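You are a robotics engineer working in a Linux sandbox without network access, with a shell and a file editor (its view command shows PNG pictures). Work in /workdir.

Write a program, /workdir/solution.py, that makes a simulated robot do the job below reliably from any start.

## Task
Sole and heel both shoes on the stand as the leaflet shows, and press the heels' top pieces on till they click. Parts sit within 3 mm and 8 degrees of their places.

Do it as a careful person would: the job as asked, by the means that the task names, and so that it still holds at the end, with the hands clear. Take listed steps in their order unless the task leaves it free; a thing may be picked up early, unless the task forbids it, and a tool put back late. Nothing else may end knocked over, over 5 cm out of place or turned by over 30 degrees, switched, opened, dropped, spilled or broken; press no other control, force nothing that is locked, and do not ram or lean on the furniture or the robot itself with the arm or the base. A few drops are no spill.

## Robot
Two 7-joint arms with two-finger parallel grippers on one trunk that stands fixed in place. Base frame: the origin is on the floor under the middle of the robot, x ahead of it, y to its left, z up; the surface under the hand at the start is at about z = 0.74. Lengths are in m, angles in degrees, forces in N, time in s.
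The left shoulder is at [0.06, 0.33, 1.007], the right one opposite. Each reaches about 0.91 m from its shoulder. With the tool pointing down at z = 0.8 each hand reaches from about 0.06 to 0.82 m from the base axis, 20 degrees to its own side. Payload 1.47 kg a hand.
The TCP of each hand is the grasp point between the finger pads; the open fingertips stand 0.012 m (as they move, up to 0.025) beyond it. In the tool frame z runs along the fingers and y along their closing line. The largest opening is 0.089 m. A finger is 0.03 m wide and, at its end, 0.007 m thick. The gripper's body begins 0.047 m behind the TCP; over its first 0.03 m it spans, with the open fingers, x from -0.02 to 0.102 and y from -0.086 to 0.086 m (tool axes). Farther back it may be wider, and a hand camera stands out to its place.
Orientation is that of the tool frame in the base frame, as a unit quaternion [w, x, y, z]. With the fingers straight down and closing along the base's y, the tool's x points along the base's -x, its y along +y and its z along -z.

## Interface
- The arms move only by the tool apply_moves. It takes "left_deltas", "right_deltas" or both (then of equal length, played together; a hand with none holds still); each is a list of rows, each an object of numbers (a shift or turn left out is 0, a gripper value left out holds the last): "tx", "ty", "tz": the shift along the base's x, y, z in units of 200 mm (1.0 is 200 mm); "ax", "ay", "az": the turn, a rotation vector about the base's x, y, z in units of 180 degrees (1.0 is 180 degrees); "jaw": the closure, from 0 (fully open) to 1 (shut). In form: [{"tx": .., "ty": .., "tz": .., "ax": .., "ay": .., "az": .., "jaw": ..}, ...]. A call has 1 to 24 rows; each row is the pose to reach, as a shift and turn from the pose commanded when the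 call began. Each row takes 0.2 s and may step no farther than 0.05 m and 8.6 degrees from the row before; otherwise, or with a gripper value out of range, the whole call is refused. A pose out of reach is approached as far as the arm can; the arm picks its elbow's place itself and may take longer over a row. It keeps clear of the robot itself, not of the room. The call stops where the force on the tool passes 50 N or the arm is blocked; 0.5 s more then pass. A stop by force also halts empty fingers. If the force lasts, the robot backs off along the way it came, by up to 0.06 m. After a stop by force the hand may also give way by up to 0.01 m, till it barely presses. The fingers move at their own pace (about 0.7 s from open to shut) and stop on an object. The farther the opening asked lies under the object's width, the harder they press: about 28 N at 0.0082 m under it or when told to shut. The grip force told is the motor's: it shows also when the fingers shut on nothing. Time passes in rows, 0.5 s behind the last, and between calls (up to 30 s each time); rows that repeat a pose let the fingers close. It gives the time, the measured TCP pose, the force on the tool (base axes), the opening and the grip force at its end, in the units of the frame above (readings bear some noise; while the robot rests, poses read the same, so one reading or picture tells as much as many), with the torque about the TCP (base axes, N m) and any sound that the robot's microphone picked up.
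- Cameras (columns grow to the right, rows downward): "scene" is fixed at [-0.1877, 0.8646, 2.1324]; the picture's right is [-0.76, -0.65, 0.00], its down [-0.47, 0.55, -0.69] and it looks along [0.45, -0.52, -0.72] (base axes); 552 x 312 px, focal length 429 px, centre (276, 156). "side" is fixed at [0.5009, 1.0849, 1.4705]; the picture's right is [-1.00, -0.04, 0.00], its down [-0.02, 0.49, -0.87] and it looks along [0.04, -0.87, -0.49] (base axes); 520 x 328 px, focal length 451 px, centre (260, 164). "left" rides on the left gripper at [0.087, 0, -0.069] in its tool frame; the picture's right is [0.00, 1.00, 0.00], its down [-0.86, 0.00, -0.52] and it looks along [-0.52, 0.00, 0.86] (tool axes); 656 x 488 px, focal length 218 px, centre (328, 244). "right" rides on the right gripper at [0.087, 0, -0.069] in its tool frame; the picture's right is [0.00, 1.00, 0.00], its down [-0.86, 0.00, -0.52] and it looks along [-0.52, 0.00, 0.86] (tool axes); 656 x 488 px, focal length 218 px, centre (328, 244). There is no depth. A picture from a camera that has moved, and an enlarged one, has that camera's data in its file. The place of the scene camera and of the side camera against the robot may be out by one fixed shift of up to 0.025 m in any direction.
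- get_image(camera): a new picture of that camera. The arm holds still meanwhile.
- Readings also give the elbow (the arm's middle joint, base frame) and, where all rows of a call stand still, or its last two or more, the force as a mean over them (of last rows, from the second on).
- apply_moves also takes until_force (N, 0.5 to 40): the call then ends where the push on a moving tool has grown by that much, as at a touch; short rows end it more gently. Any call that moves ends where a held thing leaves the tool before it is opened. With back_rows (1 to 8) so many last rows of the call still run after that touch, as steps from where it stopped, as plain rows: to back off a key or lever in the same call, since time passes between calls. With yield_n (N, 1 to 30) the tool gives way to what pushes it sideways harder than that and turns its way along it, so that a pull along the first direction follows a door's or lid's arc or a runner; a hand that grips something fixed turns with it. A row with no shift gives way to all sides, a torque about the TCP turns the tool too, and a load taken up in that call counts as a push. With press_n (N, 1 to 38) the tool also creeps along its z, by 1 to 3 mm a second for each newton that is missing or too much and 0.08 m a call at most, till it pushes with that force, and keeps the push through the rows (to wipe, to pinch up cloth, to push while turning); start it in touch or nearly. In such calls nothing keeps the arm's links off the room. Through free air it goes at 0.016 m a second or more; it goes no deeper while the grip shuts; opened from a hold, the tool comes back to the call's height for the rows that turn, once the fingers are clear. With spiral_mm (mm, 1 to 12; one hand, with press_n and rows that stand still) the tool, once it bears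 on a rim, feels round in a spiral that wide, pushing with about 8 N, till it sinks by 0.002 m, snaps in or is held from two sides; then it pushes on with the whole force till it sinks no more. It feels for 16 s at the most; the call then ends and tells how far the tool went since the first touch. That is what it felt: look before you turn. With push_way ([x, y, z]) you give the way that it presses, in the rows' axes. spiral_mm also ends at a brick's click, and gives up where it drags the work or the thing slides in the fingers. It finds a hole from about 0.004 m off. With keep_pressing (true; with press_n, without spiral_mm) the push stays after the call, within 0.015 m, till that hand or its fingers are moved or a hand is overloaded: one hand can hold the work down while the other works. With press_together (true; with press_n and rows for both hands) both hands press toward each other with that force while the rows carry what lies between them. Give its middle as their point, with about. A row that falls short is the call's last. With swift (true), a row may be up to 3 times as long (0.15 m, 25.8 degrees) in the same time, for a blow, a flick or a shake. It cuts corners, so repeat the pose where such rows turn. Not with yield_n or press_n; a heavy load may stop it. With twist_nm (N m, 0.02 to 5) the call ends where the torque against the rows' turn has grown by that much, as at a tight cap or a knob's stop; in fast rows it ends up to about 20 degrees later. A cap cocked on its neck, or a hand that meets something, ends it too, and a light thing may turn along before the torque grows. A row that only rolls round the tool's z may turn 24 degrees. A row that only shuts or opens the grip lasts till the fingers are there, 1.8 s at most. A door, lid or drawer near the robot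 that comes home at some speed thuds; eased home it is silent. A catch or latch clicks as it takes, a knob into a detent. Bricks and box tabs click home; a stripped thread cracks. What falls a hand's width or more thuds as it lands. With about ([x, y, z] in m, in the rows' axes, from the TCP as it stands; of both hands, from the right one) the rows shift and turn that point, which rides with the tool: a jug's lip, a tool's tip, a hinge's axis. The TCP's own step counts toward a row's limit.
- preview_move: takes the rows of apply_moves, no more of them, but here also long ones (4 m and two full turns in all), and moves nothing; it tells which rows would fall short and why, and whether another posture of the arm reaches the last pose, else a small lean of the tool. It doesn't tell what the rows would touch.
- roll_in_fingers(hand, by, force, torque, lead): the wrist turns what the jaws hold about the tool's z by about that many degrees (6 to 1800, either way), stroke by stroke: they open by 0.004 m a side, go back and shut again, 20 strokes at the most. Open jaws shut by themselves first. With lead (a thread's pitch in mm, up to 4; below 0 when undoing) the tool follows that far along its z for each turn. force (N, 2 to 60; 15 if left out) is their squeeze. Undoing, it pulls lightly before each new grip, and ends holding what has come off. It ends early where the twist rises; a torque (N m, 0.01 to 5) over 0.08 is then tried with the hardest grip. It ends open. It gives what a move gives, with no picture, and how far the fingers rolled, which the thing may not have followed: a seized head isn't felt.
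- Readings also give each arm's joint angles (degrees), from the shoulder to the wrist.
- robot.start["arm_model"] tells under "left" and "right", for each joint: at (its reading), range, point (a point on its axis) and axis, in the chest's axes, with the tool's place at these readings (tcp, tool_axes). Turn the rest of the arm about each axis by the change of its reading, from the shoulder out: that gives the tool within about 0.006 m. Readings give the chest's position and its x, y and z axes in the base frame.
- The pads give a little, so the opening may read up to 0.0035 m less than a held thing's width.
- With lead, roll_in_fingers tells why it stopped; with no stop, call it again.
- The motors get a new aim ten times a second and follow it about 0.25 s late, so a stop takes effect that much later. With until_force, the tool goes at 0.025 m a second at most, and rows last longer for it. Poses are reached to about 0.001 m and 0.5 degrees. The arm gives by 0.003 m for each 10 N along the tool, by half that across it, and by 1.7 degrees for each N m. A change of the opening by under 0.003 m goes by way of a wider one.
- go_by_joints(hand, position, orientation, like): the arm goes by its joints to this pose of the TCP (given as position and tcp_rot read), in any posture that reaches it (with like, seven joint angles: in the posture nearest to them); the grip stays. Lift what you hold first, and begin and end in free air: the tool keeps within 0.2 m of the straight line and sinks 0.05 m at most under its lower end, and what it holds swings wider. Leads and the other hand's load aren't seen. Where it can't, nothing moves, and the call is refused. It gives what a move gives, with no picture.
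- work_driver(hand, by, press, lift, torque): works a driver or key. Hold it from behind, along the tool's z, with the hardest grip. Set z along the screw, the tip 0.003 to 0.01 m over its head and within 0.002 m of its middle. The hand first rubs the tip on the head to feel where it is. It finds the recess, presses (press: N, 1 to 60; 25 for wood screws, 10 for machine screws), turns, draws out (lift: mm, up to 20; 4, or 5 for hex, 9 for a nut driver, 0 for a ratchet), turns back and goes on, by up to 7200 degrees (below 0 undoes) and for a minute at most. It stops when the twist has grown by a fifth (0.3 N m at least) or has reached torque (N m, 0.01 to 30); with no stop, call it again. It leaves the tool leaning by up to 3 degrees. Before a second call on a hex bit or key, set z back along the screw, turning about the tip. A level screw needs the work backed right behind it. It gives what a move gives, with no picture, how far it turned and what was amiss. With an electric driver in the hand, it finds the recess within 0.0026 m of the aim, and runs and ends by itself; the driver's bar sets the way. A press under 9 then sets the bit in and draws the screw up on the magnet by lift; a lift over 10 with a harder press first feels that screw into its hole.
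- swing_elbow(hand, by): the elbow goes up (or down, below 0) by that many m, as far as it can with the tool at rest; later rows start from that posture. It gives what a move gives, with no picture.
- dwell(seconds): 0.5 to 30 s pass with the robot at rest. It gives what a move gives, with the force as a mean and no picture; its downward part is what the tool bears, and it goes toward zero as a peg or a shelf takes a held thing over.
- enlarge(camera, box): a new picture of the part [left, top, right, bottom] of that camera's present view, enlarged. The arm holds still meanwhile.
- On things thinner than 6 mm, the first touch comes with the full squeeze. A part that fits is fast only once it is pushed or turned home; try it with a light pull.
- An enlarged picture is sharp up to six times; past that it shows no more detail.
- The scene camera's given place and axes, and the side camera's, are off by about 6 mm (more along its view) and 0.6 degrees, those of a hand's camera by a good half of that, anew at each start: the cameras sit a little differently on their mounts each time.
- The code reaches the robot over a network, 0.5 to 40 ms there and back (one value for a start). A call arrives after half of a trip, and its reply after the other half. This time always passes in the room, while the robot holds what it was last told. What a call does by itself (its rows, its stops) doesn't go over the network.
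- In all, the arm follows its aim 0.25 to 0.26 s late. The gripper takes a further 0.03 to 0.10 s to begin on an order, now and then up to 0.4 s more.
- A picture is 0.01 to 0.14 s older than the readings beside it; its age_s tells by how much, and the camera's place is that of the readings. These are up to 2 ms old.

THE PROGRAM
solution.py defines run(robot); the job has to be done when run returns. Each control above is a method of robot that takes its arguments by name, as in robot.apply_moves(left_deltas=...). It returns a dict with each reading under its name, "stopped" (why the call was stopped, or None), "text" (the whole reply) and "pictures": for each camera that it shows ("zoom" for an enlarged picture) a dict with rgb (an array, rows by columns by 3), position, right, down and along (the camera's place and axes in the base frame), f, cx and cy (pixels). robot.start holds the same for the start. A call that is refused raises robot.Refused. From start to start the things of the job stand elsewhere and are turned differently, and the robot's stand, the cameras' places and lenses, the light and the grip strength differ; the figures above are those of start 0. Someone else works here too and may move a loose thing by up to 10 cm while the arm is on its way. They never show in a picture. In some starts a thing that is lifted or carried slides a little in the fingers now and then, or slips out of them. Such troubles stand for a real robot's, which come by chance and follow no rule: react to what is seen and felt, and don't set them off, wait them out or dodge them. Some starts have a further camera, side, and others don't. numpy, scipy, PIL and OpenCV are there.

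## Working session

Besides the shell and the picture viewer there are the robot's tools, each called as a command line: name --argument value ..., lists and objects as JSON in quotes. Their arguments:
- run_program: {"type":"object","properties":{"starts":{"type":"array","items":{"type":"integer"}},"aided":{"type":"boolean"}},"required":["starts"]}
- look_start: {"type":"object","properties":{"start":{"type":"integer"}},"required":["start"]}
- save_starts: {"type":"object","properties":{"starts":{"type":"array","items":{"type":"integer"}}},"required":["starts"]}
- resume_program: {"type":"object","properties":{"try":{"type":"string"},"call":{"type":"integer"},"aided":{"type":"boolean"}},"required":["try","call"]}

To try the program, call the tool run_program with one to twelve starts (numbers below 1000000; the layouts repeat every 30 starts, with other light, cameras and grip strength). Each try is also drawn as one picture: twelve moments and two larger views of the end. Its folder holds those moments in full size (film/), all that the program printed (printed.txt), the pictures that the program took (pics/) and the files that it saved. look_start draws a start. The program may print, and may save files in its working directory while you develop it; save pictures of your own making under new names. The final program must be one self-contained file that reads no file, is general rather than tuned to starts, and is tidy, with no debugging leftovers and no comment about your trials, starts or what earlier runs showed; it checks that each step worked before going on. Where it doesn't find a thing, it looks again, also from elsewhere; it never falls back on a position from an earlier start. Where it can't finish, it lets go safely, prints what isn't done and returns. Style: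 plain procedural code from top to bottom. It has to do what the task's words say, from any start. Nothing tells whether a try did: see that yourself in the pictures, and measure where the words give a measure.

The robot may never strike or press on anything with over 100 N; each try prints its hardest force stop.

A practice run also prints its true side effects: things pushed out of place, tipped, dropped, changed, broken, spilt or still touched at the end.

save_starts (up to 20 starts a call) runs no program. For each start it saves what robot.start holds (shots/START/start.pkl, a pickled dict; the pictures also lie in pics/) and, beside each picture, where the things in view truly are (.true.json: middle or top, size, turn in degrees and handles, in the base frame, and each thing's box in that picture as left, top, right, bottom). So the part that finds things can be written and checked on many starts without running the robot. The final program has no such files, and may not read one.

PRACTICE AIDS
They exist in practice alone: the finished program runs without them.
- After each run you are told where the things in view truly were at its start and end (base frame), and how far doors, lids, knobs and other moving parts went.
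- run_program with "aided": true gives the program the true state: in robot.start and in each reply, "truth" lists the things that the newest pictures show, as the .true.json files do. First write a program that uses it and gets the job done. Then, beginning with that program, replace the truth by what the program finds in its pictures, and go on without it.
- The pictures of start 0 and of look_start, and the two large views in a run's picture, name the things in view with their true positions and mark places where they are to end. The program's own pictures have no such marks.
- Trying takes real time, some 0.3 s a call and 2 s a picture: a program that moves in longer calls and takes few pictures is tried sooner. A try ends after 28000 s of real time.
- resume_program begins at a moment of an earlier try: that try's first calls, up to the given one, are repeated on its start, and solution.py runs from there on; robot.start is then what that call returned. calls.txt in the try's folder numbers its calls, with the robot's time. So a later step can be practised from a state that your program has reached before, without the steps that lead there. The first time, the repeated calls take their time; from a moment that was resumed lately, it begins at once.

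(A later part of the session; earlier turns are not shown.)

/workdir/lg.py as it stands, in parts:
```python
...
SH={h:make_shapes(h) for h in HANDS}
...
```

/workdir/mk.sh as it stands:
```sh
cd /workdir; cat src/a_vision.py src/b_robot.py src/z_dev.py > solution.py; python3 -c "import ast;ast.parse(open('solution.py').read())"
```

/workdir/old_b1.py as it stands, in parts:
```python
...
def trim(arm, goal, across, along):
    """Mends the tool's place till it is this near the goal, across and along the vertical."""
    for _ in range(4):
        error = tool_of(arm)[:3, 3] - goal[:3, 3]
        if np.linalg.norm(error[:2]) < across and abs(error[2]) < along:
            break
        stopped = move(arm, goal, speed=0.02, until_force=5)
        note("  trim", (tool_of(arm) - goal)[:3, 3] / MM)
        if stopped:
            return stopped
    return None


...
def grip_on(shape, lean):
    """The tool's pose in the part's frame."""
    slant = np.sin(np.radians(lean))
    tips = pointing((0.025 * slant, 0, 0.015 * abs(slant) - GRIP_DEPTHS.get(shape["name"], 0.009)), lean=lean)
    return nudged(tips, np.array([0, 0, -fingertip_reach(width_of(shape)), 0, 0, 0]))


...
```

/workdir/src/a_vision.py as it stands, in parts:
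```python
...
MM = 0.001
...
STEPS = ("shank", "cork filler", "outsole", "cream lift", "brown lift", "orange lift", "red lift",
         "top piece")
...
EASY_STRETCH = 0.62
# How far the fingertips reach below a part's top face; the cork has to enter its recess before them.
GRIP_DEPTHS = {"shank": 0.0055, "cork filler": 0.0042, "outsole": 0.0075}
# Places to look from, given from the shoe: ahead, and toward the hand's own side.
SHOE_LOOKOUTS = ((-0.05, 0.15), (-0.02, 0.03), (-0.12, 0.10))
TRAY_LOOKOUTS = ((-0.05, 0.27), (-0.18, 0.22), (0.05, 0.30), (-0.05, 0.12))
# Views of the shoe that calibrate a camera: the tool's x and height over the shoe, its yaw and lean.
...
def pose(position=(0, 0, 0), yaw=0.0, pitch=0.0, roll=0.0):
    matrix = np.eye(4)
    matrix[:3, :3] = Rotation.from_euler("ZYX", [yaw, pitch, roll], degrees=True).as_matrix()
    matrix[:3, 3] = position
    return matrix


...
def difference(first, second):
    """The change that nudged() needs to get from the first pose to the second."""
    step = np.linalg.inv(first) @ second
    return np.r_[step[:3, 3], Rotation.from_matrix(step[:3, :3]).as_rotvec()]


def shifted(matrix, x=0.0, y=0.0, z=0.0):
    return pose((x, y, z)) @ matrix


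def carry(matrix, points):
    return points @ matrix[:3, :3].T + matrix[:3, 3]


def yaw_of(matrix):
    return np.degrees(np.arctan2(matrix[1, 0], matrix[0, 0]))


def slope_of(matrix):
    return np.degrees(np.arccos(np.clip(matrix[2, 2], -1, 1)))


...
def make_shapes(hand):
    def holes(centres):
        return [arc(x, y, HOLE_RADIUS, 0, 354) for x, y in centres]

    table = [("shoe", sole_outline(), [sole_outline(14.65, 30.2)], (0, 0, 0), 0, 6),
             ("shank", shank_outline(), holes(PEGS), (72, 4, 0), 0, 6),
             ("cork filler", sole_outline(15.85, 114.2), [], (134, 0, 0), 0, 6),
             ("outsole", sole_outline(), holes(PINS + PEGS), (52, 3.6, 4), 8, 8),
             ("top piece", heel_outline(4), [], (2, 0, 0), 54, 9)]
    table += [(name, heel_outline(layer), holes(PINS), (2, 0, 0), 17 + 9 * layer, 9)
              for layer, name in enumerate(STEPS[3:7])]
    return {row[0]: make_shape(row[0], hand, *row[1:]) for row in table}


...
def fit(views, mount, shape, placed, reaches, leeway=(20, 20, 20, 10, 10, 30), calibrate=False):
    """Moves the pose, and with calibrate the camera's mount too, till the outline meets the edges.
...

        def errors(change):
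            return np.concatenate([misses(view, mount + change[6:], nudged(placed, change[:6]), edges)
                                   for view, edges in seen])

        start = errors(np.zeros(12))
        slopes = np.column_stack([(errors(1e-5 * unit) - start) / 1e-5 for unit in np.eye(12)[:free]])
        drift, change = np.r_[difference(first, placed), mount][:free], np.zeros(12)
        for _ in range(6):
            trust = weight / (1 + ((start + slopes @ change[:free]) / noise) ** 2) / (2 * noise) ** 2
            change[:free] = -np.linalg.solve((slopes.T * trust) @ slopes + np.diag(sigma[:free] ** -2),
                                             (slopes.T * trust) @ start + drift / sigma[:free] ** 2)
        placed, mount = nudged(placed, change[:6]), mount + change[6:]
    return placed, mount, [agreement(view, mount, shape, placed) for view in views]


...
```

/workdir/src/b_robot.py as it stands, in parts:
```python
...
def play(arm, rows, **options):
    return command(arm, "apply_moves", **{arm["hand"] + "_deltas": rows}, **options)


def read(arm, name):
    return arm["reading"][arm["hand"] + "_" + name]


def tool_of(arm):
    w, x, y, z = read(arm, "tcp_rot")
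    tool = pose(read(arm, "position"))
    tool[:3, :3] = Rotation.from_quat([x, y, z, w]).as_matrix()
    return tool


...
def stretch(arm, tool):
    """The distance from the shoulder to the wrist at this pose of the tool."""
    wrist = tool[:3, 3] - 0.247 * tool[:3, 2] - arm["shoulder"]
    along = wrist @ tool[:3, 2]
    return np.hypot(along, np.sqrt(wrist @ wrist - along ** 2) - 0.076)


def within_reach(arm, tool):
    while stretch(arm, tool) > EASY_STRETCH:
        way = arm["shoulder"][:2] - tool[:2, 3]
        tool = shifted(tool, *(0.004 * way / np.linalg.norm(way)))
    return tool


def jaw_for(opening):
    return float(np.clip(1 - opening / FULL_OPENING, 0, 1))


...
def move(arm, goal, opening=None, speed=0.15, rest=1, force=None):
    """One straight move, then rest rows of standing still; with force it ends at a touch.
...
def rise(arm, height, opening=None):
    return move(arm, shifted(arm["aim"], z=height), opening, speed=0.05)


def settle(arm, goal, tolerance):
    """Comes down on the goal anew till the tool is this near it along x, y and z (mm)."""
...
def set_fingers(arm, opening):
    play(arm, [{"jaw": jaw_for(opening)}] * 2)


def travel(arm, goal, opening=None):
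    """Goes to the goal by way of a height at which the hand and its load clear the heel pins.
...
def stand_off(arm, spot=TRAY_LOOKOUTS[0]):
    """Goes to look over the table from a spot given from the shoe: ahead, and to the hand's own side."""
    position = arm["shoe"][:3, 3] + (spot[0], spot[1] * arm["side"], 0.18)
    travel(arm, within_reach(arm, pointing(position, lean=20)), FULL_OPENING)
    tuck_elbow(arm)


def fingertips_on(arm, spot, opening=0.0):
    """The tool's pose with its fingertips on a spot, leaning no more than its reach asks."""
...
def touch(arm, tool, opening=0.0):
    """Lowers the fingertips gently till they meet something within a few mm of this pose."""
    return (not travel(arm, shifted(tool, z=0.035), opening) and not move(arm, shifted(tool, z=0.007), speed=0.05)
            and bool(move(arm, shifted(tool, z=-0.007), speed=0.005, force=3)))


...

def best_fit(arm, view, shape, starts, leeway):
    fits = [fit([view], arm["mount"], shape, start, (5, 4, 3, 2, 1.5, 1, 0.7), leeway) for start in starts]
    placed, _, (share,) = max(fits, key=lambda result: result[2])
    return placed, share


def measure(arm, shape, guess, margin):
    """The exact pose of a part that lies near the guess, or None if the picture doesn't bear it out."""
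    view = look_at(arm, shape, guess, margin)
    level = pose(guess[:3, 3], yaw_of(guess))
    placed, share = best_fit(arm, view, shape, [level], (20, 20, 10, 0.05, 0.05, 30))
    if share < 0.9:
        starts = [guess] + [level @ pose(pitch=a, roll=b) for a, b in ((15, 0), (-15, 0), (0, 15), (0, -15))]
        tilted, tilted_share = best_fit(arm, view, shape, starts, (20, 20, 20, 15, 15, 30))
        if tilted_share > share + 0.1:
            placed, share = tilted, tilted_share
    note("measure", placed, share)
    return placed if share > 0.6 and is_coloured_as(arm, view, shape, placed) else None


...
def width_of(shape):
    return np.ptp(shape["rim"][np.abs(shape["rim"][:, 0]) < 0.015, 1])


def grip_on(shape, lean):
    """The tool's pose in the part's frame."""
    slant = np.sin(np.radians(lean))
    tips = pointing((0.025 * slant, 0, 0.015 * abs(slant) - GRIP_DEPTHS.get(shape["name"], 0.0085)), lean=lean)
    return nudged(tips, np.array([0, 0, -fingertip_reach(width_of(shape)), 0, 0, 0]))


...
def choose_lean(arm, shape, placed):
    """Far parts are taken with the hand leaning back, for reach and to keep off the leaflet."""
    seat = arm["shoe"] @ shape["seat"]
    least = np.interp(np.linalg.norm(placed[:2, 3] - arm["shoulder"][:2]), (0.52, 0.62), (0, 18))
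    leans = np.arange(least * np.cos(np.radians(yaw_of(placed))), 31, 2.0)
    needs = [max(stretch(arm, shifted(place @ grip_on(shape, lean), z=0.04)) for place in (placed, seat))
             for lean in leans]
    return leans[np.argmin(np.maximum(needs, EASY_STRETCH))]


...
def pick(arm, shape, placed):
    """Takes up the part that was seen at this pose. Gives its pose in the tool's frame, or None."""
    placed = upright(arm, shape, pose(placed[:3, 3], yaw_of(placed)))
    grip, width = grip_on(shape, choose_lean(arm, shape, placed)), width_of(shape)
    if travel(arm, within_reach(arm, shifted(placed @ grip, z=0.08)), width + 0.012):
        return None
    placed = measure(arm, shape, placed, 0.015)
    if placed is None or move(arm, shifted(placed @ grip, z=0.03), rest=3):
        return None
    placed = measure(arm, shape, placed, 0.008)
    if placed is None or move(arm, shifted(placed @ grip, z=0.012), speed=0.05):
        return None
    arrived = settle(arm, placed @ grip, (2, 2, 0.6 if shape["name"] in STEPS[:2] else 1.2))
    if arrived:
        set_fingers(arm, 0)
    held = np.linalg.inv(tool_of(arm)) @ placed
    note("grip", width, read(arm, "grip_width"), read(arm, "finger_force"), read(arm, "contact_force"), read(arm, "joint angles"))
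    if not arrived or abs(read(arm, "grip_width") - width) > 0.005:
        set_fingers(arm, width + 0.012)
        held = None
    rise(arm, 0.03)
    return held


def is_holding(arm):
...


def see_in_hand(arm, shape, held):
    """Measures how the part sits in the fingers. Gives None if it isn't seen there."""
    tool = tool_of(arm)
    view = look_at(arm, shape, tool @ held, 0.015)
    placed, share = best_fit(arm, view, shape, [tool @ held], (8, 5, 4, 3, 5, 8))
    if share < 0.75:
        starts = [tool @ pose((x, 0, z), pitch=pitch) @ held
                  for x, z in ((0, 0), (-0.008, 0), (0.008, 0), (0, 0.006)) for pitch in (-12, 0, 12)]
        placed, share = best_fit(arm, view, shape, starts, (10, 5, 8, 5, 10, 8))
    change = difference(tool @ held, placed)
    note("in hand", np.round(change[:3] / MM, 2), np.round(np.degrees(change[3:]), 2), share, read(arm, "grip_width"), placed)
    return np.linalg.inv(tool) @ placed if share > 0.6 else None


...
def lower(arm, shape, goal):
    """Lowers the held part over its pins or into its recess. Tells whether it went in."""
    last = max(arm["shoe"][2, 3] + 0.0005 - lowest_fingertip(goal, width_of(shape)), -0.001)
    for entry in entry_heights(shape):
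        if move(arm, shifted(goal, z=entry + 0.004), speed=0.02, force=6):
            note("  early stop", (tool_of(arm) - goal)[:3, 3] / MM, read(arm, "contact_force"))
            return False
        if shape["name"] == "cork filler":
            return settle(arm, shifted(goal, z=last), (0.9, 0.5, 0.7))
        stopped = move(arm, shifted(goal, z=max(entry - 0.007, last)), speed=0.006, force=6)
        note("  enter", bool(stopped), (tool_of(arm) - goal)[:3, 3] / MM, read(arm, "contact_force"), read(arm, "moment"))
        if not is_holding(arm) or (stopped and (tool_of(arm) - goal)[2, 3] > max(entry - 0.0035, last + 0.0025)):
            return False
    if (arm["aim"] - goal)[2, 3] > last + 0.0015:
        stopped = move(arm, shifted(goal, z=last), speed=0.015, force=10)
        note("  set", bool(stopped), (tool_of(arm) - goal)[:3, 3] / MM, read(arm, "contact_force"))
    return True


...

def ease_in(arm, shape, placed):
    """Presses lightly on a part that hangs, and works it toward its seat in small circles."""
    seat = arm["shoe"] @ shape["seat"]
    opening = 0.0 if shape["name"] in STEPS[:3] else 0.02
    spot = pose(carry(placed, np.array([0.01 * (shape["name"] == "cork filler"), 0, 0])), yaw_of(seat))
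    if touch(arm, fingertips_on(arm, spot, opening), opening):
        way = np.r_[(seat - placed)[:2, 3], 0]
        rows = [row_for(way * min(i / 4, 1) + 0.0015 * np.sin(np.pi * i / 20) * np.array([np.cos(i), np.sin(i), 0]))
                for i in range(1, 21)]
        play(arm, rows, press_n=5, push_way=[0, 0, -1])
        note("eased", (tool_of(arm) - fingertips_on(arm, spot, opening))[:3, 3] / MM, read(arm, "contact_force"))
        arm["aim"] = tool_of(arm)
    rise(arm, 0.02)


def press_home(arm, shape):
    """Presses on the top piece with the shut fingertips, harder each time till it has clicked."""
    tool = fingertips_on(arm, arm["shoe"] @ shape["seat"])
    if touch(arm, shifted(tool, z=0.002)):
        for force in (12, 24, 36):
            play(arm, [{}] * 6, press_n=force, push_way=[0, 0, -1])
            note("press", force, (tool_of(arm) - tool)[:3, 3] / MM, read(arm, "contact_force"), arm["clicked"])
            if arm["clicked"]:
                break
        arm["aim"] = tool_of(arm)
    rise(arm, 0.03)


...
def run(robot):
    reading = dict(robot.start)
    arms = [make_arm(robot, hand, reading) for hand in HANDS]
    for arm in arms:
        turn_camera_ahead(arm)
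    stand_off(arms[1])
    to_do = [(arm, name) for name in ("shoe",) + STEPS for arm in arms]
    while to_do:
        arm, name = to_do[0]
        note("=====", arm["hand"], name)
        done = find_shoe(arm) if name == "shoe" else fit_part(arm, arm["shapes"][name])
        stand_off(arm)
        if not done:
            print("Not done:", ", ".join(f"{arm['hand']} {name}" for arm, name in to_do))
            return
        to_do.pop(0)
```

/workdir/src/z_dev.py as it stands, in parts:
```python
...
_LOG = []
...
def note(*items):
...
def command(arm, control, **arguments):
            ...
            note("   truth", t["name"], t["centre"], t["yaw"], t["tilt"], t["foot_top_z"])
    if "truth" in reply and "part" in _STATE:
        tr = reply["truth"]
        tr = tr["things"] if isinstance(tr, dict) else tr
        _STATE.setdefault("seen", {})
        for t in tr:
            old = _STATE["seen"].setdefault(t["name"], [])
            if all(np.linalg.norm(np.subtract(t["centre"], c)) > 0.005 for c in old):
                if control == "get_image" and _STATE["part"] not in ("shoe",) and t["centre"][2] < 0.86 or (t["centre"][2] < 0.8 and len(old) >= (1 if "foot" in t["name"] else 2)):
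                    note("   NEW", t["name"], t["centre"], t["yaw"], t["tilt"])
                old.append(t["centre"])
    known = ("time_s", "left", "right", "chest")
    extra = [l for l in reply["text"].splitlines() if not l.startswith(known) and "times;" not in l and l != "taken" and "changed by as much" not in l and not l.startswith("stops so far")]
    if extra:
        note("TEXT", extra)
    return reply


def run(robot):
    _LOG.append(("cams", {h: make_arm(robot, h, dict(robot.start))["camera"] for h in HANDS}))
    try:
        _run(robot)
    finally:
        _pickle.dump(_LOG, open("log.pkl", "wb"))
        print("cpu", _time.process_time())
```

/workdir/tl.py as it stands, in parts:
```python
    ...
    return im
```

```bash
cd /workdir; python - <<'E'
p='/workdir/src/a_vision.py'; s=open(p).read()
s=s.replace('[], (134, 0, 0), 0, 6)','[], (134, -0.7, -12), 0, 6)').replace('"cork filler": 0.0042','"cork filler": 0.007')
open(p,'w').write(s)
E
cat > t16.py <<'E'
from lg import *
exec(open('src/b_robot.py').read())
import glob,re
S=set()
for h,side in (('left',1),('right',-1)):
    arm={'shoulder':np.array([0.06,0.33*side,1.007])}
    sh=SH[h]['cork filler']; print(h,width_of(sh))
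    for x in (0.54,0.59,0.64):
        for y in ((-0.025,0.025,0.075) if side>0 else (-0.145,-0.095,-0.045)):
            seat=pose((x,y,0.871))@sh['seat']
            print(x,y,[round(stretch(arm,shifted(seat@grip_on(sh,l),z=0.04)),3) for l in (15,20,25,30,35)])
E
python t16.py; python - <<'E'
import json,glob,numpy as np
for s in range(30):
    f=glob.glob('/workdir/shots/%d/pics/*scene*.true.json'%s) or glob.glob('/workdir/shots/%d/*scene*.true.json'%s)
    if s==0: print(open(f[0]).read()[:600])
E
```

```text
left 0.0547076903799644
0.54 -0.025 [np.float64(0.607), np.float64(0.591), np.float64(0.577), np.float64(0.563), np.float64(0.55)]
0.54 0.025 [np.float64(0.581), np.float64(0.565), np.float64(0.55), np.float64(0.535), np.float64(0.521)]
0.54 0.075 [np.float64(0.558), np.float64(0.541), np.float64(0.525), np.float64(0.51), np.float64(0.495)]
0.59 -0.025 [np.float64(0.648), np.float64(0.632), np.float64(0.617), np.float64(0.603), np.float64(0.59)]
0.59 0.025 [np.float64(0.624), np.float64(0.607), np.float64(0.591), np.float64(0.577), np.float64(0.563)]
0.59 0.075 [np.float64(0.602), np.float64(0.585), np.float64(0.569), np.float64(0.553), np.float64(0.539)]
0.64 -0.025 [np.float64(0.69), np.float64(0.674), np.float64(0.659), np.float64(0.644), np.float64(0.631)]
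0.64 0.025 [np.float64(0.667), np.float64(0.65), np.float64(0.634), np.float64(0.619), np.float64(0.605)]
0.64 0.075 [np.float64(0.647), np.float64(0.63), np.float64(0.613), np.float64(0.597), np.float64(0.583)]
right 0.0547076903799644
0.54 -0.145 [np.float64(0.532), np.float64(0.514), np.float64(0.497), np.float64(0.48), np.float64(0.465)]
0.54 -0.095 [np.float64(0.55), np.float64(0.533), np.float64(0.516), np.float64(0.501), np.float64(0.486)]
0.54 -0.045 [np.float64(0.572), np.float64(0.555), np.float64(0.539), np.float64(0.525), np.float64(0.511)]
0.59 -0.145 [np.float64(0.578), np.float64(0.56), np.float64(0.542), np.float64(0.526), np.float64(0.51)]
0.59 -0.095 [np.float64(0.595), np.float64(0.577), np.float64(0.56), np.float64(0.545), np.float64(0.53)]
0.59 -0.045 [np.float64(0.615), np.float64(0.598), np.float64(0.582), np.float64(0.567), np.float64(0.553)]
0.64 -0.145 [np.float64(0.624), np.float64(0.606), np.float64(0.588), np.float64(0.572), np.float64(0.556)]
0.64 -0.095 [np.float64(0.64), np.float64(0.622), np.float64(0.605), np.float64(0.589), np.float64(0.575)]
0.64 -0.045 [np.float64(0.659), np.float64(0.642), np.float64(0.626), np.float64(0.61), np.float64(0.596)]
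{"time_s": 0.0, "things": [{"name": "blue shank", "centre": [0.71, -0.46, 0.757], "size": [0.078, 0.015, 0.006], "yaw": 15.0, "tilt": 0, "foot_top_z": [0.754, 0.76], "box": [304, 106, 320, 112]}, {"name": "right-foot cork filler", "centre": [0.602, -0.489, 0.757], "size": [0.077, 0.056, 0.006], "yaw": 15.0, "tilt": 0, "foot_top_z": [0.754, 0.76], "box": [326, 112, 343, 122]}, {"name": "right-foot treaded outsole", "centre": [0.561, -0.31, 0.758], "size": [0.244, 0.088, 0.008], "yaw": 15.0, "tilt": 0, "foot_top_z": [0.754, 0.762], "box": [307, 128, 344, 151]}, {"name": "cream heel lift", "centr
```

```bash
cd /workdir; python - <<'E'
p='/workdir/src/a_vision.py'; s=open(p).read()
s=s.replace('''# Places to look from, given from the shoe: ahead, and toward the hand's own side.
SHOE_LOOKOUTS = ((-0.05, 0.15), (-0.02, 0.03), (-0.12, 0.10))
TRAY_LOOKOUTS = ((-0.05, 0.27), (-0.18, 0.22), (0.05, 0.30), (-0.05, 0.12))''','''# Places to look from: x, and the distance from the shoe toward the hand's own side.
SHOE_LOOKOUTS = ((0.56, 0.15), (0.58, 0.03), (0.52, 0.09))
TRAY_LOOKOUTS = ((0.60, 0.27), (0.66, 0.22), (0.56, 0.12), (0.68, 0.10))''')
s=s.replace("# How far the fingertips reach below a part's top face; the cork has to enter its recess before them.","# How far the fingertips reach below a part's top face.")
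open(p,'w').write(s)
p='/workdir/src/b_robot.py'; s=open(p).read()
def between(s,a,b,new):
    i=s.index(a); j=s.index(b,i) if b else len(s)
    return s[:i]+new+s[j:]
s=s.replace('''    """Goes to look over the table from a spot given from the shoe: ahead, and to the hand's own side."""
    position = arm["shoe"][:3, 3] + (spot[0], spot[1] * arm["side"], 0.18)''','''    """Goes to look over the table from one of the lookouts."""
    position = (spot[0], arm["shoe"][1, 3] + spot[1] * arm["side"], arm["shoe"][2, 3] + 0.18)''')
s=between(s,'def best_fit(','def measure(','''def best_fit(arm, view, shape, starts, leeway):
    """The best of the fits from these starts, with a near and a far reach; earlier ones are favoured."""
    best = (starts[0], 0.0)
    for start in starts:
        for reaches in ((2, 2, 1.5, 1, 1, 0.7), (5, 4, 3, 2, 1.5, 1, 0.7)):
            placed, _, (share,) = fit([view], arm["mount"], shape, start, reaches, leeway)
            if share > best[1] + 0.02:
                best = (placed, share)
            if best[1] > 0.93:
                return best
    return best


''')
s=s.replace('GRIP_DEPTHS.get(shape["name"], 0.0085)','GRIP_DEPTHS.get(shape["name"], 0.009)')
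s=s.replace('''    leans = np.arange(least * np.cos(np.radians(yaw_of(placed))), 31, 2.0)''','''    leans = np.arange(20 if shape["name"] == "cork filler" else least * np.cos(np.radians(yaw_of(placed))), 39, 2.0)''')
s=s.replace('''    if arrived:
        set_fingers(arm, 0)
''','''    if arrived:
        play(arm, [{"jaw": jaw_for(opening)} for opening in (width - 0.002, 0, 0)])
''')
s=s.replace('abs(read(arm, "grip_width") - width) > 0.005','abs(read(arm, "grip_width") - width) > 0.0015')
s=s.replace('(2, 2, 0.6 if shape["name"] in STEPS[:2] else 1.2)','(2, 2, 0.8 if shape["name"] in STEPS[:2] else 1.2)')
s=between(s,'''    placed, share = best_fit(arm, view, shape, [tool @ held], (8, 5''','''    change = difference(tool @ held''','''    starts = [tool @ pose((x, 0, z), pitch=pitch) @ held
              for x, z in ((0, 0), (-0.008, 0), (0.008, 0), (0, 0.006)) for pitch in (0, -12, 12)]
    placed, share = best_fit(arm, view, shape, starts[:1], (8, 5, 4, 3, 3, 8))
    if share < 0.8:
        placed, share = best_fit(arm, view, shape, [placed] + starts, (10, 5, 8, 5, 10, 8))
''')
s=s.replace('''            return settle(arm, shifted(goal, z=last), (0.9, 0.5, 0.7))
''','''            return settle(arm, shifted(goal, z=last), (0.9, 0.45, 0.8)) and is_holding(arm)
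''')
s=s.replace('''        if move(arm, shifted(goal, z=entry + 0.004), speed=0.02, force=6):''','''        if move(arm, shifted(goal, z=max(entry, last) + 0.004), speed=0.02, force=6):''')
s=between(s,'def ease_in(','def press_home','''def ease_in(arm, shape, placed):
    """Helps a part down that hangs: the cork is pushed off the rim, others are pressed lightly."""
    seat = arm["shoe"] @ shape["seat"]
    if shape["name"] == "cork filler":
        downhill = np.r_[placed[:2, 2], 0] / (np.linalg.norm(placed[:2, 2]) + 1e-9)
        rim = carry(placed, shape["rim"])
        edge = np.r_[rim[np.argmin(rim @ downhill), :2], seat[2, 3] + 0.0015]
        start = fingertips_on(arm, pose(edge - 0.014 * downhill, yaw_of(arm["shoe"])))
        travel(arm, shifted(start, z=0.02), 0)
        if settle(arm, start, (2, 2, 0.6)):
            stopped = move(arm, shifted(start, *(0.017 * downhill)), speed=0.008, force=4)
            note("swept", downhill, bool(stopped), (tool_of(arm) - start)[:3, 3] / MM, read(arm, "contact_force"))
    else:
        opening = 0.022
        spot = pose(placed[:3, 3], yaw_of(arm["shoe"]))
        if shape["name"] == "outsole":
            spot = pose(carry(placed @ np.linalg.inv(shape["seat"]), np.array([0.0, 0, shape["seat"][2, 3]])))
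        if touch(arm, fingertips_on(arm, spot, opening), opening):
            move(arm, shifted(arm["aim"], z=-0.04), speed=0.01, force=8)
    rise(arm, 0.02)


''')
s=s.replace('''            print("Not done:", ", ".join(f"{arm['hand']} {name}" for arm, name in to_do))
            return
''','''            note("FAILED", arm["hand"], name)
            if name == "shoe":
                return
''')
s=s.replace('''    if travel(arm, within_reach(arm, shifted(placed @ grip, z=0.08)), width + 0.012):
        return None
    placed = measure(arm, shape, placed, 0.015)
    if placed is None or move''','''    if travel(arm, within_reach(arm, shifted(placed @ grip, z=0.08)), width + 0.012):
        return None
    placed = measure(arm, shape, placed, 0.015)
    if placed is None or slope_of(placed) > 10 or stretch(arm, placed @ grip) > 0.65 or placed[1, 3] < arm["shoe"][1, 3] - 0.385:
        note("AWKWARD")
        return None
    if move''')
s=s.replace('for _ in range(6):\n        placed = find_part','for _ in range(4):\n        placed = find_part')
open(p,'w').write(s)
p='/workdir/src/z_dev.py'; s=open(p).read()
s=s.replace('''and not l.startswith("stops so far")''','''and not l.startswith(("stops so far", "hardest press"))''')
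s=s.replace('''t["centre"][2] < 0.86 or (t["centre"][2] < 0.8 and len(old) >= (1 if "foot" in t["name"] else 2)):''','''t["centre"][2] < 0.78 and len(old) >= (1 if "foot" in t["name"] else 2) or (t["centre"][2] < 0.77 and len(old) >= (1 if "foot" in t["name"] else 2)):''')
s=s.replace('''        print("cpu", _time.process_time())''','''        print("cpu", _time.process_time(), "elbow", min(e[5]["right_elbow"][1] for e in _LOG[4:] if e[0] == "call" and "right_elbow" in e[5]))''')
open(p,'w').write(s)
E
sh mk.sh
```

```text
(no output)
```

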